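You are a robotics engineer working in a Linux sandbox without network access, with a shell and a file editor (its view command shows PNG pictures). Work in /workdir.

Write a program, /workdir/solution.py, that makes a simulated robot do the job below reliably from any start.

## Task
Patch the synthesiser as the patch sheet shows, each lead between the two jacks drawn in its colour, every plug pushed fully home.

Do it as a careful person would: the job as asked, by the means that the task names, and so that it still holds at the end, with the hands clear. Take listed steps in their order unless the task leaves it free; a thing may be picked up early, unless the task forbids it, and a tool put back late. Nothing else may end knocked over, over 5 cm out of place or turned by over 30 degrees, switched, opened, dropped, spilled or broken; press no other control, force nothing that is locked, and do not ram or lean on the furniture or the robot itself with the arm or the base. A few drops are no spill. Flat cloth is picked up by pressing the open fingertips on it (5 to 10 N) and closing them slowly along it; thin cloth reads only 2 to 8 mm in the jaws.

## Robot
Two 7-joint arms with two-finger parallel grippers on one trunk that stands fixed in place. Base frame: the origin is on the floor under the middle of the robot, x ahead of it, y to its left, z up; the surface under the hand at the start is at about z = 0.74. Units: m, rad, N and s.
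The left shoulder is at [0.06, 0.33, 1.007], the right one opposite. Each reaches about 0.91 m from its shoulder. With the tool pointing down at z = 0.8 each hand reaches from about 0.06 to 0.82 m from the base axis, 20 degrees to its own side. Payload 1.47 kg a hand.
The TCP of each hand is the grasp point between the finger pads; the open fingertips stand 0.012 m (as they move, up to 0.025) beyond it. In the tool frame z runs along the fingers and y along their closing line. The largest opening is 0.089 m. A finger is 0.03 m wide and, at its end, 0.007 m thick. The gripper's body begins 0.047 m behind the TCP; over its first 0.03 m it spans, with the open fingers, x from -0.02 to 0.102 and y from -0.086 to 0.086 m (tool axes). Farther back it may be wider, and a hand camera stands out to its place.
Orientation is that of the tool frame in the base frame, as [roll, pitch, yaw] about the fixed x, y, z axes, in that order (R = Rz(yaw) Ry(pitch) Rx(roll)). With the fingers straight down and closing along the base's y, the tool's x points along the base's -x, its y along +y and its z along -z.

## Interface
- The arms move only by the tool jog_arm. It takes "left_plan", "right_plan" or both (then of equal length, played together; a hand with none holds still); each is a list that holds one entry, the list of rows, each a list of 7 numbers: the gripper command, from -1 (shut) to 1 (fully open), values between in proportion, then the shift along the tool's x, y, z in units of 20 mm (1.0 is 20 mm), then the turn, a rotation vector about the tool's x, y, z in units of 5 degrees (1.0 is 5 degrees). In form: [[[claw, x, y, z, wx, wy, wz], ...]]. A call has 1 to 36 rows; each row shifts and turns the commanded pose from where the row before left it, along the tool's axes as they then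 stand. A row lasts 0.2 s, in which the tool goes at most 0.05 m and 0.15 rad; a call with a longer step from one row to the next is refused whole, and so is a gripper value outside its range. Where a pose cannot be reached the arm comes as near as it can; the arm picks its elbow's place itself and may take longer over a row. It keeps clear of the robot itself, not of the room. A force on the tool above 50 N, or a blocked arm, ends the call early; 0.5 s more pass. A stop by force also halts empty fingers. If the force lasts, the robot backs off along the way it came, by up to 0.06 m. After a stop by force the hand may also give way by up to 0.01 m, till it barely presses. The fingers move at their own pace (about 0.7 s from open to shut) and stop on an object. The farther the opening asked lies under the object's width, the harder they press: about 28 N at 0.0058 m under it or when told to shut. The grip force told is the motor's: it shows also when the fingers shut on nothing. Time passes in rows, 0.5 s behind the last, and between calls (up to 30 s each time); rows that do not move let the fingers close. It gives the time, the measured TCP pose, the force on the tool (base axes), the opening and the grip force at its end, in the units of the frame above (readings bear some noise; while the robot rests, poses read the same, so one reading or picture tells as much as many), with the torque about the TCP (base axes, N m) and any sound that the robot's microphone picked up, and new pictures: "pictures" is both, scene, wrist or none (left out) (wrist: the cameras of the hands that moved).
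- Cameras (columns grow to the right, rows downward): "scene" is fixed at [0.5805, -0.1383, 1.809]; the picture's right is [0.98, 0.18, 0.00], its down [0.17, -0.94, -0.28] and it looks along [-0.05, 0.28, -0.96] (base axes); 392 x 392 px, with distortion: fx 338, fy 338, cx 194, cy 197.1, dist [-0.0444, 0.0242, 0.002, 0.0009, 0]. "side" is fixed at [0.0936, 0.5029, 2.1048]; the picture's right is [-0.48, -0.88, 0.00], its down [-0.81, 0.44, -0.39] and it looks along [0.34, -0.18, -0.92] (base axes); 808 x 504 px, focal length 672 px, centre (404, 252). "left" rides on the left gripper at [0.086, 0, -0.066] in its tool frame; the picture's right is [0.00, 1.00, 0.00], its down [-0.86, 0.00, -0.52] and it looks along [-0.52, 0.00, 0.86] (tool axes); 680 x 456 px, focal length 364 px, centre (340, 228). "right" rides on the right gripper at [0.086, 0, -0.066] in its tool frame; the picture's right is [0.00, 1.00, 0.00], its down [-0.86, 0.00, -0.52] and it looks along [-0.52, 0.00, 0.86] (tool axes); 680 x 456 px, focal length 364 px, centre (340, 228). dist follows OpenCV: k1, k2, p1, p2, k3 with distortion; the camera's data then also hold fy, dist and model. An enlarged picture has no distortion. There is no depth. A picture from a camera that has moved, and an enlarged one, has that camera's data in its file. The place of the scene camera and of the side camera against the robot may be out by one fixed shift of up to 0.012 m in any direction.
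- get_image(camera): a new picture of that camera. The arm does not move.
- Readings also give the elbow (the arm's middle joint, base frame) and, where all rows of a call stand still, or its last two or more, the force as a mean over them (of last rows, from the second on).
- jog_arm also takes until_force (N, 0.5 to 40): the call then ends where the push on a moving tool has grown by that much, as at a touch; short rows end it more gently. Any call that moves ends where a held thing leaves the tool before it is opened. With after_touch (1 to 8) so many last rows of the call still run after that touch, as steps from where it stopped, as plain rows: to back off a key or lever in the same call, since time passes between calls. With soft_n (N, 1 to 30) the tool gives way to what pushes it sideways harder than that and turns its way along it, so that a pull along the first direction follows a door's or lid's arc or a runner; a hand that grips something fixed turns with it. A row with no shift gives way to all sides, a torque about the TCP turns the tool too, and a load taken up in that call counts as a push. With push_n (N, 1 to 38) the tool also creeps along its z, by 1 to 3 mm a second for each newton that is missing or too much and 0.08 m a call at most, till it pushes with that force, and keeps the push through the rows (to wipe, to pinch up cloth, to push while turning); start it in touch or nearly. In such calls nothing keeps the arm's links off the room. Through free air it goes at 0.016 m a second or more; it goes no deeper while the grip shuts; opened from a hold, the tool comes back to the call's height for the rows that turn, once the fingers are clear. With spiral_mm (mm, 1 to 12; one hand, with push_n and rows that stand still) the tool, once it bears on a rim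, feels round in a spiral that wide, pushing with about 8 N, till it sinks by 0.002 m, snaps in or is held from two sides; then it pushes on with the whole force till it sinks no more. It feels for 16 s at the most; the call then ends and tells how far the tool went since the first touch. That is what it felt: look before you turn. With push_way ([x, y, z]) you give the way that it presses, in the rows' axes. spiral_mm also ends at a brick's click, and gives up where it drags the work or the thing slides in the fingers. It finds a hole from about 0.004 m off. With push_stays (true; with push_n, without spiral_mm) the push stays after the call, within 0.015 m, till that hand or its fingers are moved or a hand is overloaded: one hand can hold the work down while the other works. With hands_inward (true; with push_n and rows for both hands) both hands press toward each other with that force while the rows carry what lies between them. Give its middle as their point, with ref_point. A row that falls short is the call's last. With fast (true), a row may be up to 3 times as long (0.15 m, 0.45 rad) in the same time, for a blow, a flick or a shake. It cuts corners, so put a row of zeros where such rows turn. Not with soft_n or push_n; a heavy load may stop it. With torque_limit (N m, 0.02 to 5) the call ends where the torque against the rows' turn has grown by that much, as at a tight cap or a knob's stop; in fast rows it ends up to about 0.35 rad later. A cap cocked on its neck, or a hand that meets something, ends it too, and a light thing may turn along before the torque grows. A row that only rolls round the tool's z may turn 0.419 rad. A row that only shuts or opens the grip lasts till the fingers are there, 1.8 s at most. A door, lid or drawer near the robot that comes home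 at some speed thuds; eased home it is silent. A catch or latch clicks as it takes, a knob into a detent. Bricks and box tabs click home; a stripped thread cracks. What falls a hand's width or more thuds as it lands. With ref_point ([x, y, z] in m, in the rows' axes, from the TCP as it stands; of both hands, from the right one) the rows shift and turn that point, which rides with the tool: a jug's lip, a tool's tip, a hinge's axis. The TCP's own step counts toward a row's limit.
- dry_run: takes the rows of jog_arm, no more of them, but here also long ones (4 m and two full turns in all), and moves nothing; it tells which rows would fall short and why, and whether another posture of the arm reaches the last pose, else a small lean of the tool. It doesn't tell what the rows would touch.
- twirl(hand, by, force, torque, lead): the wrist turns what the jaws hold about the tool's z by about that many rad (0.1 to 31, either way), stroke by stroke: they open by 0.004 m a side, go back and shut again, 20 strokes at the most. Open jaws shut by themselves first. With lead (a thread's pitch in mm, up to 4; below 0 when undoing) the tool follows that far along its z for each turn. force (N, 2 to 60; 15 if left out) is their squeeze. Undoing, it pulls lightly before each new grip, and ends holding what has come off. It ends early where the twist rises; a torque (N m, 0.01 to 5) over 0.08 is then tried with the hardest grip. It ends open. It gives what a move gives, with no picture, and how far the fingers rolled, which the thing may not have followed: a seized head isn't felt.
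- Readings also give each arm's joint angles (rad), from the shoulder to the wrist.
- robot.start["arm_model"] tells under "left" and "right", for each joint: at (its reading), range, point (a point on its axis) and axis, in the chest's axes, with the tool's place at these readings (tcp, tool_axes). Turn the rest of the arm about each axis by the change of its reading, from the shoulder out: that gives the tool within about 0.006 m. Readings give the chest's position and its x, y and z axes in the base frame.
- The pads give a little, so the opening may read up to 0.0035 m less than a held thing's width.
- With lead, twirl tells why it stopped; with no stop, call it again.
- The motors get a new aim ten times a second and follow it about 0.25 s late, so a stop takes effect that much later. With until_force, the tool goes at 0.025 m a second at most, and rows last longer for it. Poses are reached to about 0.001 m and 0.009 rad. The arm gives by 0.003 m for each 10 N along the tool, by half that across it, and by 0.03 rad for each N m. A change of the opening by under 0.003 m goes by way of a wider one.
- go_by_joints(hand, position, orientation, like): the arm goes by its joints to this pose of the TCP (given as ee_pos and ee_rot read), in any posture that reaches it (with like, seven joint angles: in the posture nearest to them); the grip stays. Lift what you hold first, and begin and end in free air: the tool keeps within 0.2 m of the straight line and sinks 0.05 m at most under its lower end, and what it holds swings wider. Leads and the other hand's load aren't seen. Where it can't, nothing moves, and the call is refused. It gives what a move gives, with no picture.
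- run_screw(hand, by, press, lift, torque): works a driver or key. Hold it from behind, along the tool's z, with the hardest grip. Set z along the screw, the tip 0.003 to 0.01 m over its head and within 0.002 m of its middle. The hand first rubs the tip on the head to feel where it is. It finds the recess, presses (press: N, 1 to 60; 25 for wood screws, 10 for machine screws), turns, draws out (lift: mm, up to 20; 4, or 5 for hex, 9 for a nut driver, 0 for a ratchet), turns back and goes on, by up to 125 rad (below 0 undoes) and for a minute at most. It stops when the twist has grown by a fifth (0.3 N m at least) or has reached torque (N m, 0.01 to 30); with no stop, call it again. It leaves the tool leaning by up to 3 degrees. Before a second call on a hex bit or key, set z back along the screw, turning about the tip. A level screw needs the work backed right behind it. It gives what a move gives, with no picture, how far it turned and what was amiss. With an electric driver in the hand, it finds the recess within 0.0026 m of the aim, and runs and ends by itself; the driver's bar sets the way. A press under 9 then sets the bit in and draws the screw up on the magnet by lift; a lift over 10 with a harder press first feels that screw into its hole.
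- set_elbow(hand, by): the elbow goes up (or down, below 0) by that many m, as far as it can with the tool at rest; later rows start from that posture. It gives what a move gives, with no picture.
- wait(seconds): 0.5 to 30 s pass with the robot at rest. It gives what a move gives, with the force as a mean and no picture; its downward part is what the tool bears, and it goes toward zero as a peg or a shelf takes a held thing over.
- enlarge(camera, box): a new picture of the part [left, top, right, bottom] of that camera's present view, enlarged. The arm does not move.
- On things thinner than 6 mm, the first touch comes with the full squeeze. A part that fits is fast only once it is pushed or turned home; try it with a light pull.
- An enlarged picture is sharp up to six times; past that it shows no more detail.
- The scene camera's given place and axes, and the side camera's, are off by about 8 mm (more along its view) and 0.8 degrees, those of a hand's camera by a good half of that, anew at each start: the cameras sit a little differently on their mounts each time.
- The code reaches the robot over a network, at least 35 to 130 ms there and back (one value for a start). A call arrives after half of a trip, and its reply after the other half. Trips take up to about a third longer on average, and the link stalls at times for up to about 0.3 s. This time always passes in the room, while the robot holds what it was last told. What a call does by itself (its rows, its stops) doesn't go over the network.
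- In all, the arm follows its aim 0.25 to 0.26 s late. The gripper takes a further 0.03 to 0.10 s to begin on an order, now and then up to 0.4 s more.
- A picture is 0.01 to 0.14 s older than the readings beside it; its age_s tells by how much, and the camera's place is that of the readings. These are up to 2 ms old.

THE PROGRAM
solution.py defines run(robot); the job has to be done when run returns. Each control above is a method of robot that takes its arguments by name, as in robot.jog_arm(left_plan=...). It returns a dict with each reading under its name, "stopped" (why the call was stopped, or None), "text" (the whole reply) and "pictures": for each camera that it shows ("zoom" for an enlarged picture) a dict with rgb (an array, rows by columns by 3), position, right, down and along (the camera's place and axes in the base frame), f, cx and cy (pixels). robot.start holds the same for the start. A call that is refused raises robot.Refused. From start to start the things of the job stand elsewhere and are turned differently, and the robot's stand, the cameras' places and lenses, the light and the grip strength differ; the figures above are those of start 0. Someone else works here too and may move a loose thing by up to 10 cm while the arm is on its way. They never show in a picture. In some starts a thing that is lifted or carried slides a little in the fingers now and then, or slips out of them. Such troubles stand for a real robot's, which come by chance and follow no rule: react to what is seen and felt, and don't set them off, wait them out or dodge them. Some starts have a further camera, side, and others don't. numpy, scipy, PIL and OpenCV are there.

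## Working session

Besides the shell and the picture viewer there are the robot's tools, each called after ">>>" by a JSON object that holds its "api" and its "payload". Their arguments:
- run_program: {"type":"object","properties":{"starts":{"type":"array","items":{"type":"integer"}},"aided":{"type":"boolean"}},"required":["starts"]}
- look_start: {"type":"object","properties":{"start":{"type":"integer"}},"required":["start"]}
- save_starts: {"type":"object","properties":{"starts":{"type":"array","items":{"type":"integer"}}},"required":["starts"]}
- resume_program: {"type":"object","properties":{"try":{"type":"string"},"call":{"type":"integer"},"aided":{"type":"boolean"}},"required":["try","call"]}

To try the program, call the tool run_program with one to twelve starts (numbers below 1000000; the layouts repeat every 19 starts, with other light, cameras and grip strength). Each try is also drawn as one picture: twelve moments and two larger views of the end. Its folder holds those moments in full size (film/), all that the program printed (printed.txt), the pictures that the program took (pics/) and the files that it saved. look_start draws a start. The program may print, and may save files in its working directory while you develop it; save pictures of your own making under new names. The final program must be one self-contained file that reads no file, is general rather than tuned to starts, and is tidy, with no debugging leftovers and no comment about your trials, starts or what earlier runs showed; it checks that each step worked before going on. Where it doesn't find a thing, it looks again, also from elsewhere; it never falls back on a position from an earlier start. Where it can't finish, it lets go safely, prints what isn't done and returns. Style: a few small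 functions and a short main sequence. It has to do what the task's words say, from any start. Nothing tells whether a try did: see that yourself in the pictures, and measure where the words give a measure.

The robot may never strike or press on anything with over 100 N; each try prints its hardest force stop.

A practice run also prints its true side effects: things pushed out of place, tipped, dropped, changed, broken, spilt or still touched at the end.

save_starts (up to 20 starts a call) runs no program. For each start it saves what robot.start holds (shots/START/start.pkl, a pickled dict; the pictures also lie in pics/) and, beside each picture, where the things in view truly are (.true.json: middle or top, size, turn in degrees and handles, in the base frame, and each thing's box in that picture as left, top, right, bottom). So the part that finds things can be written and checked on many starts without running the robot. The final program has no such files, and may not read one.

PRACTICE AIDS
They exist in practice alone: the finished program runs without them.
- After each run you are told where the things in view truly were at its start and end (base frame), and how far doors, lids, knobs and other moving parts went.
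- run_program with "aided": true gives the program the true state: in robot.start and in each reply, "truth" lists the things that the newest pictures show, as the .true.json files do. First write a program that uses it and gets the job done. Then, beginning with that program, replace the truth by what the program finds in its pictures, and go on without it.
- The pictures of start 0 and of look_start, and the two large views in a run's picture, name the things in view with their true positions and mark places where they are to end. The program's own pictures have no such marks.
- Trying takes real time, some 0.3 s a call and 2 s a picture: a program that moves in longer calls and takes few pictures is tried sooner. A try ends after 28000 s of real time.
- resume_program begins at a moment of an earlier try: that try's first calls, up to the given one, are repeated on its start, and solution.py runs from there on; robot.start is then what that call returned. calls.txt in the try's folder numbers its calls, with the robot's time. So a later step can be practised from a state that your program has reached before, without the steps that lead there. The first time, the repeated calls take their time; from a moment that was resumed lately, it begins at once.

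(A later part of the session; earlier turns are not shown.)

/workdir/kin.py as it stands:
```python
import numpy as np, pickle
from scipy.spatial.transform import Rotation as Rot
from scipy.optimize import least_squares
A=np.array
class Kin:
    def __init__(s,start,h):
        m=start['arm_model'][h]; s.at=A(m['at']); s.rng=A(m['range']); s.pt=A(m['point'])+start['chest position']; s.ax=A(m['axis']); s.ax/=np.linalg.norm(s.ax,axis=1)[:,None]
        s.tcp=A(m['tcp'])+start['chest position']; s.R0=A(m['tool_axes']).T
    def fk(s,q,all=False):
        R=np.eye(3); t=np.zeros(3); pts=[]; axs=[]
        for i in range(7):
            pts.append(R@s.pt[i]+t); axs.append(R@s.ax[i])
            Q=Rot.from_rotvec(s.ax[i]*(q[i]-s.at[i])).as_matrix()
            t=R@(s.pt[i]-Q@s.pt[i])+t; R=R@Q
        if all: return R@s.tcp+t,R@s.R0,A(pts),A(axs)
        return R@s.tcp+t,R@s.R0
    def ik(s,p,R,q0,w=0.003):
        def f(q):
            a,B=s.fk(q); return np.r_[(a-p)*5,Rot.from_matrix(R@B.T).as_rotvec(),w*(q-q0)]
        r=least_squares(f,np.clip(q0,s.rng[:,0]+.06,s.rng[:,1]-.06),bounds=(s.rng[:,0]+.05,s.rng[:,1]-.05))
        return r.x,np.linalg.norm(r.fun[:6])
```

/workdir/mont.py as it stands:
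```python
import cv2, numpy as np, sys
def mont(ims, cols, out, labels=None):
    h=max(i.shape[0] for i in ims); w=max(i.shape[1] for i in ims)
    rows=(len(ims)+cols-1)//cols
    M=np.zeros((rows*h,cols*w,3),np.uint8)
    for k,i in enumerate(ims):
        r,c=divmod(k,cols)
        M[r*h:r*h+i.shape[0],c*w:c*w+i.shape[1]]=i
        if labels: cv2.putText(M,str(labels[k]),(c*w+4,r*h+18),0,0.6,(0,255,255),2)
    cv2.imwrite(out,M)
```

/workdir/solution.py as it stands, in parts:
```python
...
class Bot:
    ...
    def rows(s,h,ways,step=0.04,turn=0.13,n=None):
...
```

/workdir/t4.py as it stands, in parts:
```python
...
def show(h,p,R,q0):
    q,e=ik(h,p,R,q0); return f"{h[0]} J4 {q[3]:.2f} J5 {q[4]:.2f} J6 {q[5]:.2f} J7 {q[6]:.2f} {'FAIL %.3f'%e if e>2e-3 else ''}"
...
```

```bash
cd /workdir; cat > lib1.py <<'E'
import time, pickle
import numpy as np, cv2
from scipy.spatial.transform import Rotation as Rot
np.set_printoptions(precision=4, suppress=True, linewidth=160)
def vec(*a): return np.array(a,float)
UP=vec(0,0,1)
def unit(v): return v/np.linalg.norm(v)
def frame(z,x):
    z=unit(z); x=unit(x-z*(x@z)); return np.column_stack([x,np.cross(z,x),z])
def heading(az,dip=0):
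    a,d=np.radians([az,dip]); return vec(np.cos(a)*np.cos(d),np.sin(a)*np.cos(d),-np.sin(d))
def turn(v): return Rot.from_rotvec(v).as_matrix()
def rotvec(R): return Rot.from_matrix(R).as_rotvec()
def down(az,tilt=0): return frame(heading(az,90-tilt),heading(az,-tilt))
SHOULDER={'left':vec(0.06,0.33,1.007),'right':vec(0.06,-0.33,1.007)}
def wrist_roll(h,p,R):
    w=p-0.25*R[:,2]-SHOULDER[h]
    fore=heading(np.degrees(np.arctan2(w[1],w[0])),20)
    n=np.cross(fore,R[:,2])
    return np.arctan2(n@R[:,0],-n@R[:,1])
class Bot:
    def __init__(s,robot):
        s.r=robot; s.st=robot.start; s.claw={h:min(1,s.st[h+'_grip_width']/0.0445-1) for h in SHOULDER}; s.log=[]
        s.aim={h:s.pose(h) for h in SHOULDER}; s.t0=time.time()
    def pose(s,h):
        return np.array(s.st[h+'_ee_pos']),Rot.from_euler('xyz',s.st[h+'_ee_rot']).as_matrix()
    def call(s,name,tag='',**k):
        t=time.time(); o=getattr(s.r,name)(**k)
        if 'left_ee_pos' in o: s.st=o
        if 'truth' in o: s.truth=o['truth']
        rec={a:b for a,b in o.items() if a not in('pictures',)}
        rec['pics']={c:{a:b for a,b in p.items() if a!='rgb'} for c,p in (o.get('pictures') or {}).items()}
        rec['tag']=tag; rec['name']=name; rec['st']={a:b for a,b in s.st.items() if 'ee_' in a}
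        for c,p in (o.get('pictures') or {}).items():
            cv2.imwrite(f'm_{len(s.log):03d}_{c}.png',p['rgb'][...,::-1])
        s.log.append(rec); pickle.dump(s.log,open('log.pkl','wb'))
        extra=[l for l in o['text'].split('\n') if not l.startswith(('left','right','chest','time','truth')) and name not in('get_image','enlarge')]
        print(f'[{len(s.log)-1}] {name} {tag} real {time.time()-t:.1f} t={o.get("time_s")}',str(extra)[:300] if extra else '',flush=True)
        return o
    def path(s,h,ways,step,spin):
        p,R=s.aim[h]; out=[]
        roll=s.st[h+'_joint angles'][6]*(1 if h=='right' else -1)
        for q,Q in ways:
            ax=np.cross(R[:,2],Q[:,2]); sw=ax/max(np.linalg.norm(ax),1e-9)*np.arctan2(np.linalg.norm(ax),R[:,2]@Q[:,2])
            tw=rotvec((turn(sw)@R).T@Q)[2]
            at=lambda u,tw:(p+(q-p)*u,turn(sw*u)@R@turn(vec(0,0,tw*u)))
            rr=np.unwrap([roll]+[wrist_roll(h,*at(u,tw)) for u in np.linspace(0,1,12)])
            roll=rr[-1]
            if abs(roll)>np.pi+0.15:
                k=2*np.pi*np.sign(roll); tw-=k; roll-=k
            n=int(np.ceil(max(np.linalg.norm(q-p)/step,np.hypot(np.linalg.norm(sw),tw)/spin,1e-6)))
            out+=[at((i+1)/n,tw) for i in range(n)]
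            p,R=q,Q
        return out
    def move(s,left=None,right=None,step=0.045,spin=0.25,tag='',rest=0,**k):
        paths={h:s.path(h,w if isinstance(w,list) else [w],step,spin) for h,w in (('left',left),('right',right)) if w is not None}
        n=max(map(len,paths.values()))+rest; rows={}
        for h,P in paths.items():
            P+=[P[-1]]*(n-len(P)); p,R=s.aim[h]; rows[h]=[]
            for q,Q in P:
                rows[h].append([float(x) for x in (s.claw[h],*(R.T@(q-p)/0.02),*(rotvec(R.T@Q)/np.radians(5)))]); p,R=q,Q
            s.aim[h]=(p,R)
        big=max(max(np.linalg.norm(r[4:])*np.radians(5)/0.149,np.linalg.norm(r[1:4])*0.02/0.0499) for v in rows.values() for r in v)
        if big>1: k['fast']=True
        pic=k.pop('pictures',None)
        for i in range(0,n,36):
            if pic and i+36>=n: k['pictures']=pic
            o=s.call('jog_arm',tag,**{h+'_plan':[v[i:i+36]] for h,v in rows.items()},**k)
            if o['stopped']: break
        for h in paths:
            q,Q=s.pose(h); p,R=s.aim[h]
            print('   ',h,q,'err',((q-p)*1000).round(1),'rot',(rotvec(R.T@Q)*1000).round(0),'F',o[h+'_force'],'w',o[h+'_grip_width'],'q',np.round(o[h+'_joint angles'],2),'roll',round(wrist_roll(h,q,Q),2))
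            if o['stopped'] or np.linalg.norm(q-p)>0.004 or 'push_n' in k: s.aim[h]=(q,Q)
        return o
    def shift(s,h,d,**k): return s.move(**{h:(s.aim[h][0]+d,s.aim[h][1])},**k)
    def setw(s,h,w): s.claw[h]=float(np.clip(w/0.0445-1,-1,1))
    def grip(s,h,w,**k):
        s.setw(h,w); return s.move(**{h:s.aim[h]},tag='grip',**k)
    def pic(s,c,tag=''): return s.call('get_image',tag,camera=c)['pictures'][c]
    def zoom(s,c,box,tag=''): return s.call('enlarge',tag,camera=c,box=box)['pictures']['zoom']
def true_plugs(b):
    out=[]
    for t in b.truth:
        if 'plug' in t['name']:
            d=heading(t['yaw']-90,90-t['tilt']); out.append((np.array(t['centre'])+d*0.005,d,t))
    return out
def nearest(b,p):
    F,d,t=min(true_plugs(b),key=lambda a:np.linalg.norm(a[0]-p)); print('    plug',t); return F,d
def shaft_pose(F,d,z,depth=0.012):
    R=frame(z-d*(z@d),d); return F+d*0.018-R[:,2]*depth,R
def barrel_pose(F,d,x):
    return F-d*0.0345,frame(d,x)
def off(pose,x=0,y=0,z=0): return pose[0]+pose[1]@vec(x,y,z),pose[1]
def jack(c,r):
    a=heading(-3.5); return vec(0.4889,0.3409,0.792)+a*0.038*r+heading(-93.5)*0.05*c
E
cat > e3.py <<'E'
def take(b,guess):
    b.pic('left'); F,d=nearest(b,guess)
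    P=barrel_pose(F,d,-b.pose('right')[1][:,2])
    b.setw('left',0.04)
    b.move(left=[off(P,x=0.05,z=-0.02),P],step=0.02,pictures='both',tag='take'); nearest(b,F)
    b.grip('left',0); b.grip('right',0.04,pictures='both'); nearest(b,F)
def insert(b,J,az,other=None):
    R=down(az)
    b.pic('left'); F,d=nearest(b,b.pose('left')[0]+b.pose('left')[1][:,2]*0.035); p,Q=b.pose('left')
    tip=Q.T@(F+d*0.03-p); print('tip in hand',tip,Q.T@d)
    at=lambda h:(J+UP*h-R@tip,R)
    b.move(left=at(0.004),step=0.02,pictures='both',tag='over jack')
    b.move(left=at(-0.006),step=0.003,until_force=5,tag='enter'); nearest(b,J)
    b.move(left=at(-0.034),step=0.004,until_force=8,tag='push8',pictures='wrist'); nearest(b,J)
    b.move(left=at(-0.036),step=0.002,until_force=20,tag='push20',pictures='wrist'); nearest(b,J)
    b.grip('left',0.026)
    b.shift('left',UP*0.12,step=0.03,pictures='both',tag='leave'); nearest(b,J)
def run(robot):
    b=Bot(robot); b.truth=robot.start['truth']
    F,d=nearest(b,vec(0.61,-0.086,0.754))
    P=shaft_pose(F,d,-UP,0.0195); b.setw('right',0.022)
    G=vec(0.55,-0.02,1.10); dg=heading(-90,30)
    TL=barrel_pose(G,dg,UP)
    b.move(left=off(TL,x=0.05,y=0.06,z=-0.10),right=[off(P,z=-0.04)])
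    b.move(right=P,step=0.015)
    b.grip('right',0)
    b.move(right=[off(P,z=-0.27),shaft_pose(G,dg,-UP,0.0195)],pictures='both',tag='present')
    take(b,G)
    H=barrel_pose(vec(0.55,-0.07,1.28),heading(-90,10),UP)
    C=shaft_pose(vec(0.55,0.0,0.96),-UP,heading(90)); b.setw('right',0.06)
    r=b.aim['right']
    b.move(right=(r[0]+vec(0,-0.14,0.0),r[1]))
    b.move(left=H,right=off(C,z=-0.12),pictures='both',tag='hang',rest=5)
    nearest(b,C[0]); b.pic('right'); F,d=nearest(b,C[0])
    C=shaft_pose(F,d,heading(90))
    b.move(right=off(C,z=-0.05),pictures='wrist'); F,d=nearest(b,C[0]); C=shaft_pose(F,d,heading(90))
    b.move(right=C,step=0.02,pictures='wrist')
    b.grip('right',0,pictures='both'); nearest(b,C[0])
    JA,JB=jack(0,1),jack(1,2)
    G2=JA+vec(-0.03,-0.17,0.12)
    b.move(left=[(vec(0.53,0.12,1.12),down(-70,45)),(JA+vec(0,-0.04,0.19),down(0))],right=[shaft_pose(vec(0.52,0.05,0.97),heading(-90,60),-UP),shaft_pose(G2+UP*0.02,dg,-UP)],spin=0.15,step=0.03,pictures='both')
    b.move(left=(JA+UP*0.13,down(0)),right=shaft_pose(G2,dg,-UP),pictures='both')
    insert(b,JA,0)
    TL=barrel_pose(G2,dg,UP)
    b.move(left=[(JA+UP*0.24,down(0)),off(TL,x=0.08,y=0.06,z=-0.08)],pictures='both')
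    take(b,G2)
    b.shift('right',vec(-0.03,-0.15,0.08))
    b.move(left=(JB+UP*0.15,down(-60)),pictures='both')
    insert(b,JB,-60)
    b.move(left=(vec(0.42,0.3,1.0),down(-90,45)),pictures='both')
    b.move(left=(vec(0.35,0.45,0.95),down(-50,70)),pictures='both')
E
cat lib1.py e3.py > solution.py; python3 - <<'E'
from lib1 import *
print(wrist_roll('right',vec(0.4618,-0.0314,1.0),down(180)), wrist_roll('right',vec(0.55,0,1.14),down(-60)),wrist_roll('right',vec(0.55,0,1.14),down(60)),wrist_roll('left',vec(0.4672, 0.4233, 1.0288),down(180)),wrist_roll('left',vec(0.55,0.3,0.92),down(100)))
E
```

```text
2.5024862428325516 -1.6398949559316605 0.4545001464615349 2.916354762373424 1.8064774146436309
```

```bash
cd /workdir; sed -i 's/return np.arctan2(n@R\[:,0\],-n@R\[:,1\])/return np.arctan2(-n@R[:,0],-n@R[:,1])/' lib1.py; cat lib1.py e3.py > solution.py
```

```text
(no output)
```

>>> {"api": "run_program", "payload": {"starts": [0], "aided": true}}

```text
start 0: the program ran to its end; ended at 65 s after 39 calls; force stops 1, the hardest at 53 N; side effects: none; picture: runs/004_start0/film.png
truly, at the start (base frame, m): synthesiser cable middle [0.718, -0.103, 0.751]; synthesiser cable plug middle [0.617, -0.086, 0.754], turned -90.0 degrees; synthesiser cable plug middle [0.618, -0.12, 0.754], turned -90.0 degrees; synthesiser cable middle [0.6, 0.552, 0.751]; synthesiser cable plug middle [0.584, 0.451, 0.754], turned 0.0 degrees; synthesiser cable plug middle [0.618, 0.451, 0.754], turned 0.0 degrees; synthesiser cable middle [0.719, -0.241, 0.751]; synthesiser cable plug middle [0.618, -0.224, 0.754], turned -90.0 degrees; synthesiser cable plug middle [0.619, -0.258, 0.754], turned -90.0 degrees; synthesiser cable middle [0.462, 0.55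, 0.751]; synthesiser cable plug middle [0.446, 0.45, 0.754], turned 0.0 degrees; synthesiser cable plug middle [0.48, 0.45, 0.754], turned 0.0 degrees; synthesiser cable middle [0.669, 0.552, 0.751]; synthesiser cable plug middle [0.653, 0.451, 0.754], turned 0.0 degrees; synthesiser cable plug middle [0.687, 0.452, 0.754], turned 0.0 degrees; synthesiser cable middle [0.719, -0.172, 0.751]
truly, at the end (base frame, m): synthesiser cable middle [0.46, 0.345, 0.814]; synthesiser cable plug middle [0.528, 0.338, 0.797], turned 89.0 degrees; synthesiser cable plug middle [0.444, 0.252, 0.747], turned 156.0 degrees; synthesiser cable middle [0.6, 0.552, 0.751]; synthesiser cable plug middle [0.584, 0.451, 0.754], turned 0.0 degrees; synthesiser cable plug middle [0.618, 0.451, 0.754], turned 0.0 degrees; synthesiser cable middle [0.719, -0.241, 0.751]; synthesiser cable plug middle [0.618, -0.224, 0.754], turned -90.0 degrees; synthesiser cable plug middle [0.619, -0.258, 0.754], turned -90.0 degrees; synthesiser cable middle [0.462, 0.55, 0.751]; synthesiser cable plug middle [0.446, 0.45, 0.754], turned 0.0 degrees; synthesiser cable plug middle [0.48, 0.45, 0.754], turned 0.0 degrees; synthesiser cable middle [0.669, 0.552, 0.751]; synthesiser cable plug middle [0.653, 0.451, 0.754], turned 0.0 degrees; synthesiser cable plug middle [0.687, 0.452, 0.754], turned 0.0 degrees; synthesiser cable middle [0.718, -0.172, 0.751]
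 0.7] rot [-4.  0. -5.] F [0.0, 0.1, -0.6] w 0.0 q [-0.48  0.4   0.86  1.62 -0.31  1.27 -0.62] roll 0.83
[32] jog_arm enter real 1.3 t=54.9 ['stops so far: 1, the hardest at 53 N']
    left [0.6033 0.2094 0.9746] err [-0.4 -0.   1.2] rot [-4.  0. -5.] F [0.2, 0.4, 0.0] w 0.0 q [-0.49  0.4   0.85  1.64 -0.31  1.24 -0.61] roll 0.83
    plug {'name': 'synthesiser cable plug', 'centre': [0.528, 0.338, 0.797], 'size': [0.013, 0.013, 0.07], 'yaw': 89.0, 'tilt': 0, 'foot_top_z': [0.762, 0.832]}
[33] jog_arm push8 real 3.7 t=57.1 ['stops so far: 1, the hardest at 53 N']
    left [0.6027 0.2097 0.9465] err [-1.   0.3  1.1] rot [-4.  0. -5.] F [-1.7, 0.0, -0.6] w 0.0 q [-0.48  0.42  0.84  1.7  -0.33  1.17 -0.6 ] roll 0.83
    plug {'name': 'synthesiser cable plug', 'centre': [0.528, 0.338, 0.797], 'size': [0.013, 0.013, 0.07], 'yaw': 89.0, 'tilt': 0, 'foot_top_z': [0.762, 0.832]}
[34] jog_arm push20 real 2.4 t=58.1 ['stops so far: 1, the hardest at 53 N']
    left [0.6037 0.2099 0.9443] err [0.  0.5 0.9] rot [-4.  0. -5.] F [-1.0, -0.1, -0.1] w 0.0 q [-0.48  0.43  0.83  1.7  -0.34  1.17 -0.6 ] roll 0.83
    plug {'name': 'synthesiser cable plug', 'centre': [0.528, 0.338, 0.797], 'size': [0.013, 0.013, 0.07], 'yaw': 89.0, 'tilt': 0, 'foot_top_z': [0.762, 0.832]}
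[35] jog_arm grip real 1.2 t=59.3 ['stops so far: 1, the hardest at 53 N']
    left [0.6027 0.2096 0.9443] err [-1.   0.2  0.9] rot [-4.  0. -5.] F [0.1, -0.6, -0.2] w 0.0262 q [-0.48  0.42  0.83  1.7  -0.34  1.17 -0.6 ] roll 0.83
[36] jog_arm leave real 4.1 t=60.7 ['stops so far: 1, the hardest at 53 N']
    left [0.6047 0.2089 1.0631] err [ 1.  -0.5 -0.3] rot [-4.  0. -5.] F [-0.2, 0.4, -0.2] w 0.0262 q [-0.43  0.39  0.84  1.39 -0.28  1.49 -0.64] roll 0.83
    plug {'name': 'synthesiser cable plug', 'centre': [0.528, 0.338, 0.797], 'size': [0.013, 0.013, 0.07], 'yaw': 89.0, 'tilt': 0, 'foot_top_z': [0.762, 0.832]}
[37] jog_arm  real 4.3 t=62.5 ['stops so far: 1, the hardest at 53 N']
    left [0.4207 0.2982 1.0006] err [ 0.7 -1.8  0.6] rot [ 8.  2. -1.] F [-0.6, 0.2, 0.0] w 0.0262 q [-0.96 -0.29  0.54  2.31  0.83  1.54 -2.26] roll 2.08
[38] jog_arm  real 5.4 t=64.9 ['the left wrist leant on something, up to 67 N', 'stops so far: 2, the hardest at 53 N', 'stopped in row 4 (left hand): the arm was blocked; the commanded pose is now the measured one']
    left [0.3581 0.4103 0.958 ] err [  8.1 -39.7   8. ] rot [-79. -65.  61.] F [0.4, 0.5, -0.2] w 0.0262 q [-1.21 -0.3   0.2   2.66  1.04  1.57 -2.49] roll 2.09
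```

```bash
cd /workdir; sed -e "s/'name': 'synthesiser cable plug', //; s/'size': \[0.013, 0.013, 0.07\], //; s/, 'foot_top.*//; s/'stops so far[^']*'//" runs/004_start0/printed.txt | cut -c1-210 | head -105 | grep -v get_image
```

```text
    plug {'centre': [0.617, -0.086, 0.754], 'yaw': -90.0, 'tilt': 90
[0] jog_arm  real 4.9 t=4.7 
    left [0.4911 0.0721 1.2113] err [1.1 0.6 0.7] rot [-5. -2.  5.] F [0.2, 0.1, 0.0] w 0.0886 q [-0.03 -0.15  0.14  1.84  1.08  1.42 -1.63] roll 1.84
    right [ 0.5962 -0.0857  0.8137] err [2.2 0.3 0.2] rot [ 4.  3. -2.] F [-0.1, -0.2, -0.3] w 0.0225 q [ 0.26  0.58  0.19  1.7  -0.14  0.87 -2.62] roll -2.71
[1] jog_arm  real 1.6 t=5.8 
    right [ 0.5948 -0.0857  0.7736] err [0.8 0.3 0.1] rot [ 4.  3. -2.] F [0.3, 0.3, -0.7] w 0.0225 q [ 0.27  0.65  0.19  1.72 -0.16  0.79 -2.61] roll -2.71
[2] jog_arm grip real 4.3 t=6.9 
    right [ 0.5948 -0.0861  0.7733] err [ 0.8 -0.1 -0.2] rot [ 4.  3. -2.] F [0.2, -0.8, 0.7] w 0.0064 q [ 0.27  0.65  0.19  1.72 -0.16  0.79 -2.61] roll -2.71
[3] jog_arm present real 16.4 t=12.5 
    right [ 0.5489 -0.0449  1.108 ] err [-1.1  0.4  0.1] rot [-0.  6. -2.] F [-0.1, 0.2, -0.6] w 0.0064 q [ 0.44  0.13 -0.11  1.59  0.53  1.27  1.78] roll 1.67
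    plug {'centre': [0.549, -0.016, 1.103], 'yaw': 0.0, 'tilt': 60
[5] jog_arm take real 7.6 t=15.0 
    left [0.5496 0.0108 1.1164] err [ 0.6  1.3 -1.3] rot [-2.  2.  1.] F [0.2, 0.0, 0.6] w 0.0397 q [ 0.05  0.1   0.23  1.81  1.11  1.17 -1.74] roll 1.79
    plug {'centre': [0.549, -0.016, 1.103], 'yaw': 0.0, 'tilt': 60
[6] jog_arm grip real 2.3 t=16.2 
    left [0.5497 0.0099 1.1166] err [ 0.7  0.4 -1.1] rot [-2.  1.  0.] F [-1.2, 0.1, -0.3] w 0.0131 q [ 0.05  0.1   0.23  1.81  1.11  1.16 -1.74] roll 1.78
[7] jog_arm grip real 5.0 t=17.4 
    right [ 0.5495 -0.045   1.1082] err [-0.5  0.3  0.3] rot [-1.  6. -5.] F [0.0, 0.7, 0.2] w 0.0398 q [ 0.44  0.13 -0.11  1.59  0.53  1.27  1.78] roll 1.66
    plug {'centre': [0.55, -0.016, 1.103], 'yaw': 0.0, 'tilt': 60
[8] jog_arm  real 4.6 t=18.8 
    right [ 0.5512 -0.1844  1.109 ] err [1.2 0.9 1.1] rot [ 2.  4. -6.] F [0.2, 0.2, 0.5] w 0.0601 q [ 0.28  0.04 -0.22  1.67  0.54  1.42  1.54] roll 1.42
[9] jog_arm hang real 11.5 t=21.3 
    left [ 0.5498 -0.0377  1.2845] err [-0.2 -1.7 -1.5] rot [ 0. -1. -1.] F [-0.1, -0.5, -0.3] w 0.0131 q [ 0.05  0.11  0.26  1.57  1.39  1.24 -1.63] roll 1.88
    right [ 0.5495 -0.1311  0.9423] err [-0.5  0.9  0.3] rot [ 2.  2. -0.] F [-0.1, -0.2, 0.4] w 0.0601 q [ 0.11  0.51 -0.25  2.02  1.55  1.73  0.61] roll 1.22
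    plug {'centre': [0.531, -0.002, 1.007], 'yaw': 170.0, 'tilt': 5
    plug {'centre': [0.538, 0.004, 1.007], 'yaw': 170.0, 'tilt': 3
[11] jog_arm  real 4.0 t=22.5 
    right [ 0.5381 -0.0599  0.9813] err [-0.1 -3.2  0.5] rot [2. 6. 0.] F [-0.8, -0.4, -0.8] w 0.0601 q [ 0.2   0.41 -0.16  2.09  1.67  1.63  0.64] roll 1.21
    plug {'centre': [0.537, -0.003, 1.007], 'yaw': 169.0, 'tilt': 5
[12] jog_arm  real 4.5 t=23.7 
    right [ 0.5368 -0.013   0.9827] err [-0.6 -0.  -0.4] rot [-2.  0. -3.] F [-0.5, 0.4, 0.7] w 0.0601 q [ 0.24  0.44 -0.1   2.07  1.76  1.58  0.62] roll 1.19
[13] jog_arm grip real 5.7 t=24.9 
    right [ 0.5366 -0.0137  0.9831] err [-0.8 -0.7  0. ] rot [-1.  2. -3.] F [-0.5, -0.2, -0.2] w 0.0062 q [ 0.24  0.43 -0.1   2.07  1.76  1.59  0.62] roll 1.19
    plug {'centre': [0.536, -0.001, 1.007], 'yaw': 166.0, 'tilt': 5
[14] jog_arm  real 14.3 t=29.1 
    left [0.5259 0.297  0.9811] err [-0.9 -1.6 -0.9] rot [0. 0. 4.] F [-1.0, 0.3, -0.1] w 0.0131 q [-0.21 -0.02  0.28  2.02  0.    1.14  0.06] roll -0.07
    right [0.4959 0.1474 0.9337] err [-0.9  0.4  0.3] rot [-1.  4. -3.] F [-0.1, 0.4, -1.0] w 0.0062 q [ 0.84  0.41 -0.11  1.73  0.65  0.74  1.88] roll 2.01
[15] jog_arm  real 5.6 t=30.2 
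    left [0.5265 0.339  0.9211] err [-0.3  0.4 -0.9] rot [-4.  1.  0.] F [-0.1, -0.1, -0.3] w 0.0131 q [-0.25  0.04  0.23  2.13 -0.01  0.97 -0.01] roll 0.02
    right [0.495  0.147  0.9137] err [-1.8  0.   0.3] rot [-1.  4. -3.] F [-0.3, 0.1, -0.1] w 0.0062 q [ 0.86  0.43 -0.14  1.75  0.7   0.71  1.83] roll 2.01
    plug {'centre': [0.527, 0.338, 0.892], 'yaw': 89.0, 'tilt': 1
tip in hand [0.001  0.0008 0.0641] [ 0.0164 -0.0033  0.9999]
[17] jog_arm over jack real 6.1 t=32.0 
    left [0.5242 0.3382 0.859 ] err [-1.6 -1.2 -1.1] rot [-2.  1.  2.] F [-1.5, 0.4, 0.9] w 0.0131 q [-0.24  0.13  0.22  2.22 -0.04  0.79  0.01] roll 0.02
[18] jog_arm enter real 6.1 t=33.5 
    left [0.5265 0.3382 0.8496] err [ 0.7 -1.2 -0.5] rot [-4.  1.  2.] F [0.3, -1.3, 0.1] w 0.0131 q [-0.33  0.16  0.32  2.22 -0.07  0.77  0.03] roll 0.02
    plug {'centre': [0.528, 0.338, 0.821], 'yaw': 89.0, 'tilt': 1
[19] jog_arm push8 real 9.6 t=35.5 ["stopped in row 7 (left hand): the force on the tool changed by as much as was asked; the commanded pose now lies on the row's line, as far along as the tool got"]
    left [0.5261 0.3382 0.8345] err [ 0.3 -1.2 12.4] rot [-4.  5.  0.] F [3.2, -0.6, -2.0] w 0.0131 q [-0.32  0.19  0.31  2.24 -0.08  0.72  0.04] roll 0.02
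    plug {'centre': [0.528, 0.338, 0.806], 'yaw': 89.0, 'tilt': 1
[20] jog_arm push20 real 9.9 t=37.6 
    left [0.5266 0.3381 0.826 ] err [ 0.8 -1.3  5.9] rot [-2. -2.  4.] F [-1.6, -4.2, 9.1] w 0.0131 q [-0.32  0.21  0.3   2.23 -0.09  0.71  0.04] roll 0.02
    plug {'centre': [0.528, 0.338, 0.797], 'yaw': 89.0, 'tilt': 1
[21] jog_arm grip real 6.4 t=39.5 
    left [0.5266 0.3383 0.8259] err [ 0.   0.2 -0.1] rot [-2. -0.  0.] F [-0.1, 0.0, 1.0] w 0.0255 q [-0.32  0.21  0.3   2.23 -0.09  0.71  0.04] roll 0.02
[22] jog_arm leave real 6.9 t=40.8 
    left [0.5248 0.3402 0.9407] err [-1.8  2.1 -5.3] rot [ 7. -2.  0.] F [-0.1, -0.5, -0.6] w 0.0255 q [-0.32  0.01  0.3   2.1  -0.01  1.03 -0.02] roll 0.02
    plug {'centre': [0.528, 0.338, 0.797], 'yaw': 89.0, 'tilt': 1
[23] jog_arm  real 9.3 t=43.7 
    left [0.4379 0.2266 1.0401] err [ 1.1 -1.1  1.6] rot [ 6.  2. -3.] F [0.2, -0.6, 0.3] w 0.0255 q [-0.26 -0.21 -0.02  2.31  0.99  1.52 -2.15] roll 2.01
    plug {'centre': [0.495, 0.174, 0.912], 'yaw': 175.0, 'tilt': 70
[25] jog_arm take real 8.7 t=46.4 
    left [0.4772 0.1742 1.0055] err [-15.4  27.8  83.4] rot [-618. -680.  993.] F [-14.3, 8.0, 10.6] w 0.0383 q [-0.63 -0.18  1.09  2.05 -0.22  1.21  0.82] roll -0.95
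    plug {'centre': [0.505, 0.163, 0.906], 'yaw': 175.0, 'tilt': 68
[26] jog_arm grip real 4.3 t=47.6 
    left [0.4767 0.1685 1.0065] err [-0.5 -5.7  1. ] rot [12.  3.  1.] F [-12.0, -1.6, 11.1] w 0.0 q [-0.63 -0.16  1.12  2.03 -0.24  1.23  0.85] roll -0.97
[27] jog_arm grip real 4.9 t=48.8 
    right [0.4994 0.1417 0.9054] err [ 2.6 -5.3 -8. ] rot [-42.  10.  20.] F [11.1, 1.3, -11.7] w 0.04 q [ 0.84  0.46 -0.14  1.72  0.71  0.76  1.83] roll 2.0
    plug {'centre': [0.46, 0.203, 0.797], 'yaw': -167.0, 'tilt': 90
[28] jog_arm  real 3.7 t=50.0 [, 'stopped in row 3 (left hand): the force on the tool passed its limit at 53 N (the readings are from after the stop) (hand on the other arm); the commanded pose is now the measu
    right [0.4897 0.103  0.9194] err [ 20.3 111.3 -66. ] rot [-42.  62.  32.] F [1.1, 0.3, 0.0] w 0.04 q [ 0.83  0.38 -0.18  1.78  0.64  0.87  1.88] roll 2.02
[29] jog_arm  real 5.2 t=51.8 []
    left [0.5623 0.2593 0.9502] err [  0.6 -27.1   8.2] rot [15. 10. 54.] F [-0.1, 0.6, 0.6] w 0.0 q [-0.71  0.2   0.9   1.94 -0.18  1.07 -0.83] roll 0.96
    plug {'centre': [0.528, 0.338, 0.797], 'yaw': 89.0, 'tilt': 0
tip in hand [-0.0876 -0.0021  0.1874] [-0.01    0.0156  0.9998]
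[31] jog_arm over jack real 2.7 t=53.5 []
    left [0.6045 0.2089 0.9841] err [ 0.8 -0.5  0.7] rot [-4.  0. -5.] F [0.0, 0.1, -0.6] w 0.0 q [-0.48  0.4   0.86  1.62 -0.31  1.27 -0.62] roll 0.83
[32] jog_arm enter real 1.3 t=54.9 []
    left [0.6033 0.2094 0.9746] err [-0.4 -0.   1.2] rot [-4.  0. -5.] F [0.2, 0.4, 0.0] w 0.0 q [-0.49  0.4   0.85  1.64 -0.31  1.24 -0.61] roll 0.83
    plug {'centre': [0.528, 0.338, 0.797], 'yaw': 89.0, 'tilt': 0
[33] jog_arm push8 real 3.7 t=57.1 []
    left [0.6027 0.2097 0.9465] err [-1.   0.3  1.1] rot [-4.  0. -5.] F [-1.7, 0.0, -0.6] w 0.0 q [-0.48  0.42  0.84  1.7  -0.33  1.17 -0.6 ] roll 0.83
    plug {'centre': [0.528, 0.338, 0.797], 'yaw': 89.0, 'tilt': 0
[34] jog_arm push20 real 2.4 t=58.1 []
    left [0.6037 0.2099 0.9443] err [0.  0.5 0.9] rot [-4.  0. -5.] F [-1.0, -0.1, -0.1] w 0.0 q [-0.48  0.43  0.83  1.7  -0.34  1.17 -0.6 ] roll 0.83
    plug {'centre': [0.528, 0.338, 0.797], 'yaw': 89.0, 'tilt': 0
[35] jog_arm grip real 1.2 t=59.3 []
    left [0.6027 0.2096 0.9443] err [-1.   0.2  0.9] rot [-4.  0. -5.] F [0.1, -0.6, -0.2] w 0.0262 q [-0.48  0.42  0.83  1.7  -0.34  1.17 -0.6 ] roll 0.83
[36] jog_arm leave real 4.1 t=60.7 []
    left [0.6047 0.2089 1.0631] err [ 1.  -0.5 -0.3] rot [-4.  0. -5.] F [-0.2, 0.4, -0.2] w 0.0262 q [-0.43  0.39  0.84  1.39 -0.28  1.49 -0.64] roll 0.83
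    plug {'centre': [0.528, 0.338, 0.797], 'yaw': 89.0, 'tilt': 0
[37] jog_arm  real 4.3 t=62.5 []
    left [0.4207 0.2982 1.0006] err [ 0.7 -1.8  0.6] rot [ 8.  2. -1.] F [-0.6, 0.2, 0.0] w 0.0262 q [-0.96 -0.29  0.54  2.31  0.83  1.54 -2.26] roll 2.08
[38] jog_arm  real 5.4 t=64.9 ['the left wrist leant on something, up to 67 N', , 'stopped in row 4 (left hand): the arm was blocked; the commanded pose is now the measured one']
    left [0.3581 0.4103 0.958 ] err [  8.1 -39.7   8. ] rot [-79. -65.  61.] F [0.4, 0.5, -0.2] w 0.0262 q [-1.21 -0.3   0.2   2.66  1.04  1.57 -2.49] roll 2.09
```

```bash
cd /workdir; cat > show.py <<'E'
import sys, glob
from mont import *
d=glob.glob(f'runs/{sys.argv[1]}*')[0]+'/'
sc=float(sys.argv[2]); cols=int(sys.argv[3]); fs=sys.argv[4:]
ims=[]
for f in fs:
    g=glob.glob(d+'m_'+f+'*')+glob.glob(d+'pics/'+f+'*.png')+glob.glob(d+f+'*')
    im=cv2.imread(g[0]); s=sc*456/im.shape[0]; ims.append(cv2.resize(im,None,fx=s,fy=s,interpolation=cv2.INTER_AREA))
mont(ims,cols,'v/a.png',fs)
E
python3 show.py 004 0.8 3 004_left 005_left 009_right 011_right 012_right 014_left 016_left 020_left 022_left 023_left 023_scene 038_scene
```

```text
(no output)
```

View /workdir/v/a.png

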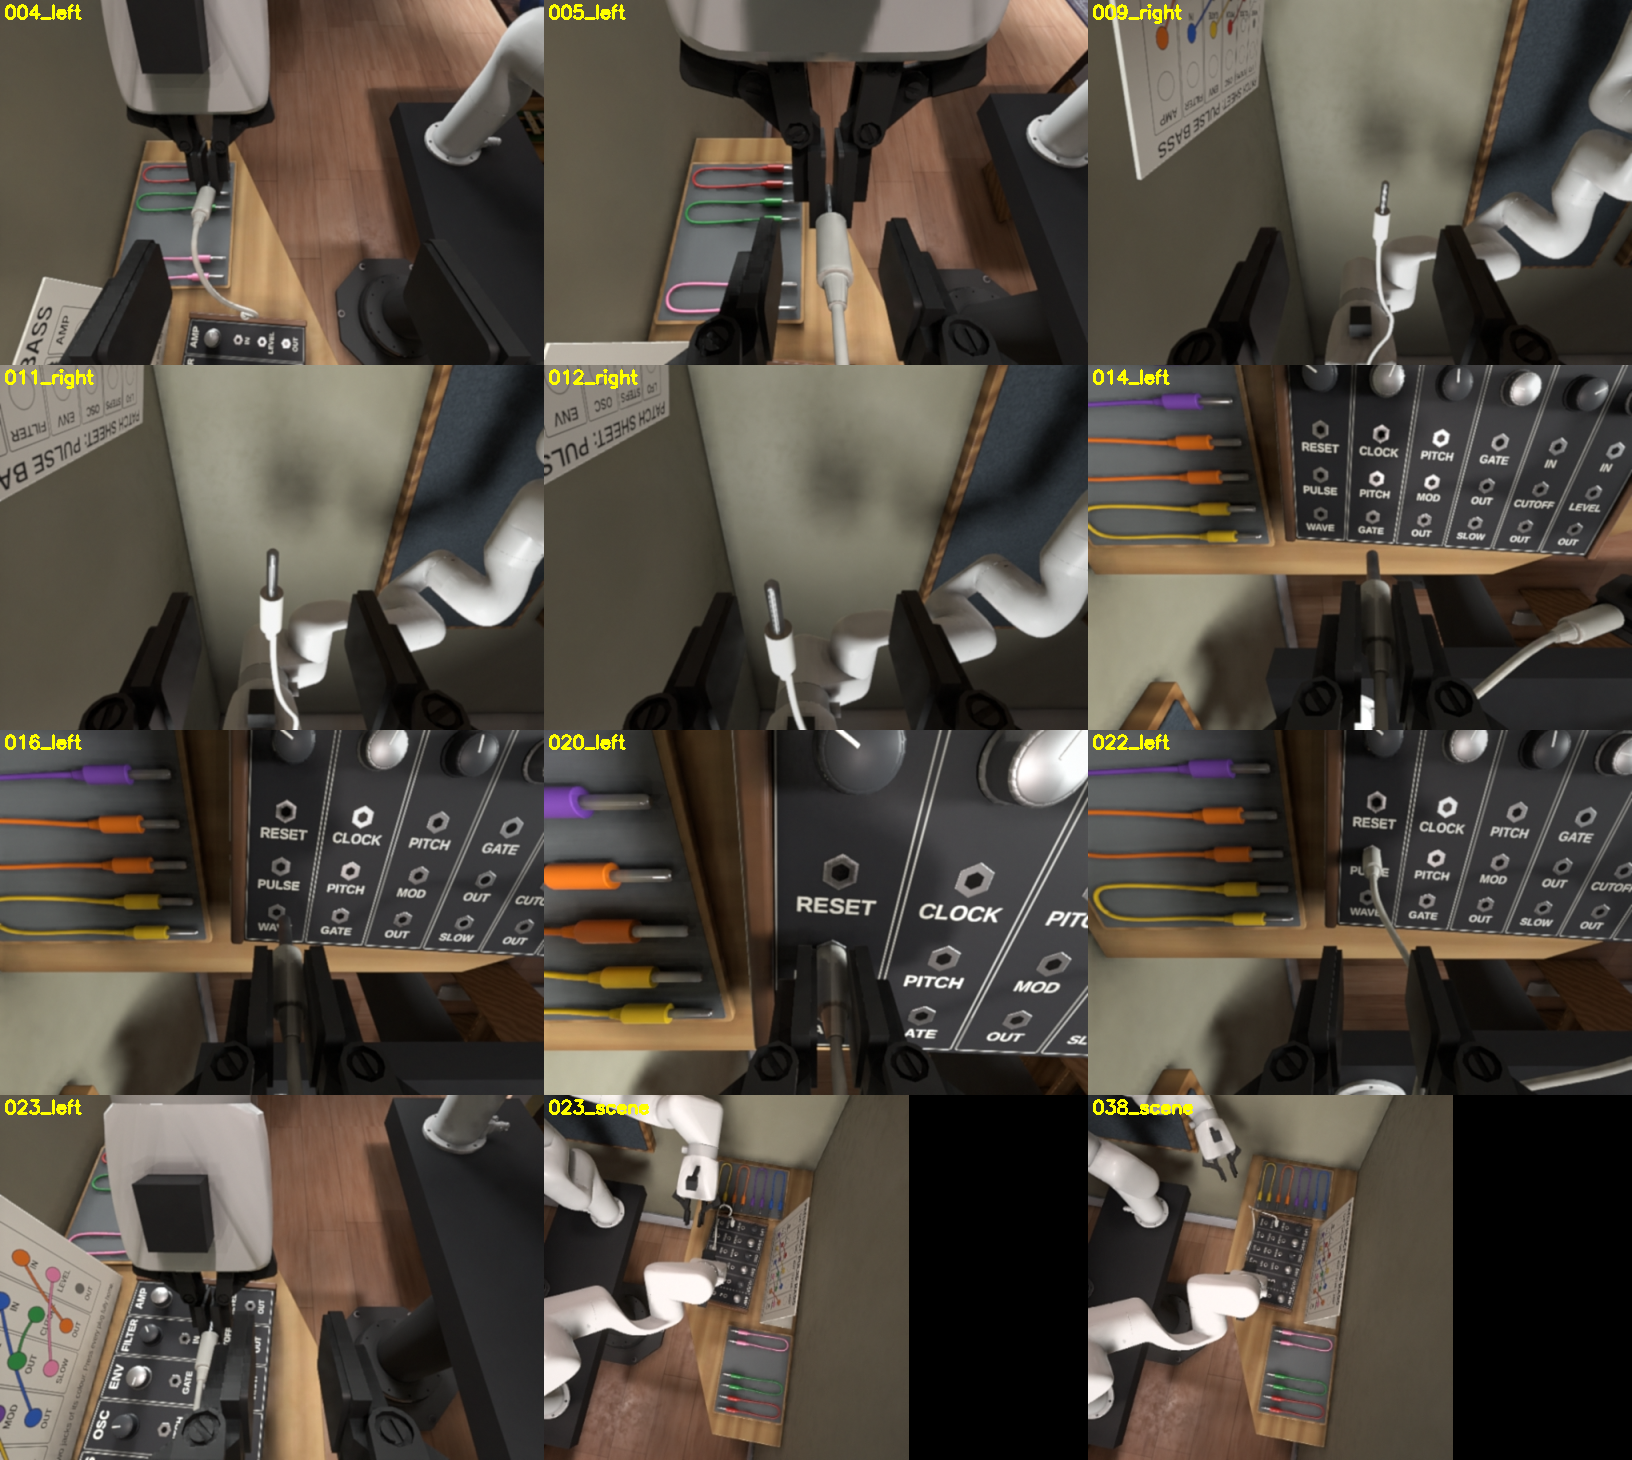

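```bash
cd /workdir
cat > vis0.py <<'E'
from lib1 import *
from scipy import ndimage
from scipy.optimize import least_squares
PANEL_Z=0.792
GRID=np.array([[(r-1)*0.038,(2.5-c)*0.05,0] for c in range(6) for r in range(3)])
class View:
    def __init__(s,pic,fix=np.zeros(6)):
        s.rgb=pic['rgb']; s.f=pic['f']; s.c=vec(pic['cx'],pic['cy']); s.pic=pic
        s.place(fix)
    def place(s,fix):
        C=np.column_stack([s.pic[k] for k in('right','down','along')])
        s.p=s.pic['position']+C@fix[:3]; s.C=C@turn(fix[3:]); return s
    def pixel(s,P):
        Q=(P-s.p)@s.C; return Q[...,:2]/np.maximum(Q[...,2:],1e-3)*s.f+s.c
    def ray(s,uv):
        d=(np.asarray(uv,float)-s.c)/s.f
        return np.concatenate([d,np.ones_like(d[...,:1])],-1)@s.C.T
    def sample(s,P,img=None):
        uv=s.pixel(P).astype(np.float32)
        return cv2.remap(s.rgb if img is None else img,uv,None,cv2.INTER_LINEAR)
def plane(origin,a,b,na,nb):
    i,j=np.mgrid[:na,:nb]; return origin+i[...,None]*a+j[...,None]*b
def ring(r0,r1,n):
    r=np.hypot(*np.mgrid[-n:n+1,-n:n+1]); k=np.clip(r-r0+.5,0,1)*np.clip(r1-r+.5,0,1); return (k/k.sum()).astype(np.float32)
def nutness(grey,px):
    g=np.log(grey.astype(np.float32)+15); n=int(0.010/px)+1
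    hole,rim,out=(cv2.filter2D(g,-1,ring(a/px,b/px,n)) for a,b in((-1,0.0026),(0.0044,0.006),(0.0078,0.009)))
    return np.clip(np.minimum(rim-hole,1.5*(rim-out)+0.1),0,0.5)
def grid_points(pose):
    return pose[:3]+GRID@turn(UP*pose[3]).T
def find_grid(v):
    px=0.001; o=vec(0.3,-0.2,PANEL_Z)
    top=v.sample(plane(o,vec(px,0,0),vec(0,px,0),550,750)).mean(2)
    m=cv2.GaussianBlur(cv2.dilate(nutness(top,px),np.ones((5,5))),(0,0),1.5); best=(0,)
    for yaw in np.radians(np.arange(-24,24.1,1.5)):
        S=sum(np.roll(m,-np.round(g[:2]/px).astype(int),(0,1)) for g in grid_points(vec(0,0,0,yaw)))
        i=np.unravel_index(S.argmax(),S.shape)
        if S[i]>best[0]: best=(S[i],np.r_[o+vec(*i,0)*px,yaw])
    return best[0]/18,best[1]
def find_nuts(v,pose,reach):
    px=0.00025; n=int((reach+0.01)/px); m=int(0.01/px); out=[]
    for k,J in enumerate(grid_points(pose)):
        P=plane(J-vec(n,n,0)*px,vec(px,0,0),vec(0,px,0),2*n+1,2*n+1)
        uv=v.pixel(J)
        if not(15<uv[0]<665 and 15<uv[1]<440): continue
        g=np.log(v.sample(P).mean(2).astype(np.float32)+15)
        hole,rim,outer=(cv2.filter2D(g,-1,ring(a/px,b/px,m)) for a,b in((-1,0.0034),(0.0042,0.0062),(0.0074,0.009)))
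        S=(np.minimum(rim-hole,0.15+rim-outer)+2*rim-hole-outer)[m:-m,m:-m]
        i=np.unravel_index(S.argmax(),S.shape)
        if S[i]>0.4 and 0<min(i) and max(i)<len(S)-1: out.append((k,v.pixel(P[i[0]+m,i[1]+m]),S[i]))
    return out
E
cat > t5.py <<'E'
from vis0 import *
from mont import mont
ims=[]
for i in range(19):
    s=pickle.load(open(f'shots/{i}/start.pkl','rb'))
    for c in('left','right'):
        v=View(s['pictures'][c]); t=time.time(); sc,g=find_grid(v); nn=find_nuts(v,g,0.006)
        print(i,c[0],'%.2f'%sc,g.round(3),len(nn),'%.1f'%(time.time()-t),end=' | ' if c=='left' else '\n')
        im=v.rgb[...,::-1].copy()
        for k,uv,S in nn: cv2.circle(im,tuple(np.round(uv*16).astype(int)),24,(0,0,255),-1,cv2.LINE_AA,4)
        if c=='left' and i<4: ims.append(im[60:330,:450])
mont([cv2.resize(i,None,fx=1.5,fy=1.5) for i in ims],2,'v/a.png')
E
python3 t5.py
```

```text
0 l 0.41 [ 0.516  0.269  0.792 -0.079] 14 0.8 | 0 r 0.32 [ 0.512  0.162  0.792 -0.052] 11 0.7
1 l 0.47 [0.512 0.144 0.792 0.   ] 18 0.8 | 1 r 0.49 [0.519 0.145 0.792 0.   ] 17 0.8
2 l 0.43 [ 0.57   0.159  0.792 -0.026] 15 0.8 | 2 r 0.44 [ 0.567  0.16   0.792 -0.026] 15 0.7
3 l 0.46 [0.632 0.132 0.792 0.079] 18 0.7 | 3 r 0.05 [0.309 0.456 0.792 0.419] 0 0.5
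4 l 0.48 [0.529 0.133 0.792 0.   ] 16 0.7 | 4 r 0.48 [0.527 0.125 0.792 0.   ] 18 0.7
5 l 0.49 [0.527 0.145 0.792 0.   ] 18 0.7 | 5 r 0.49 [0.527 0.154 0.792 0.   ] 18 0.8
6 l 0.49 [0.526 0.165 0.792 0.026] 18 0.8 | 6 r 0.31 [0.523 0.077 0.792 0.   ] 11 0.8
7 l 0.48 [ 0.526  0.18   0.792 -0.026] 18 0.8 | 7 r 0.47 [0.524 0.19  0.792 0.   ] 16 0.7
8 l 0.49 [ 0.506  0.202  0.792 -0.026] 18 0.8 | 8 r 0.46 [ 0.517  0.206  0.792 -0.026] 16 0.8
9 l 0.33 [ 0.576  0.151  0.792 -0.026] 15 0.8 | 9 r 0.49 [ 0.579  0.142  0.792 -0.026] 18 0.8
10 l 0.49 [0.572 0.152 0.792 0.026] 18 0.8 | 10 r 0.46 [0.573 0.148 0.792 0.   ] 16 0.7
11 l 0.46 [0.604 0.141 0.792 0.105] 17 0.8 | 11 r 0.08 [ 0.65  -0.086  0.792  0.419] 2 0.6
12 l 0.27 [0.548 0.144 0.792 0.026] 12 0.7 | 12 r 0.49 [0.566 0.095 0.792 0.052] 18 0.8
13 l 0.33 [0.514 0.239 0.792 0.105] 11 0.8 | 13 r 0.49 [0.523 0.148 0.792 0.079] 18 0.8
14 l 0.49 [0.528 0.153 0.792 0.   ] 18 0.8 | 14 r 0.32 [0.526 0.062 0.792 0.   ] 11 0.8
15 l 0.21 [0.491 0.243 0.792 0.131] 4 0.7 | 15 r 0.37 [0.512 0.1   0.792 0.105] 14 0.7
16 l 0.43 [0.617 0.101 0.792 0.079] 16 0.8 | 16 r 0.43 [0.618 0.101 0.792 0.052] 17 0.8
17 l 0.45 [0.502 0.144 0.792 0.079] 18 0.8 | 17 r 0.49 [0.502 0.144 0.792 0.079] 18 0.8
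18 l 0.46 [0.511 0.142 0.792 0.131] 16 0.7 | 18 r 0.41 [0.519 0.09  0.792 0.131] 15 0.8
```

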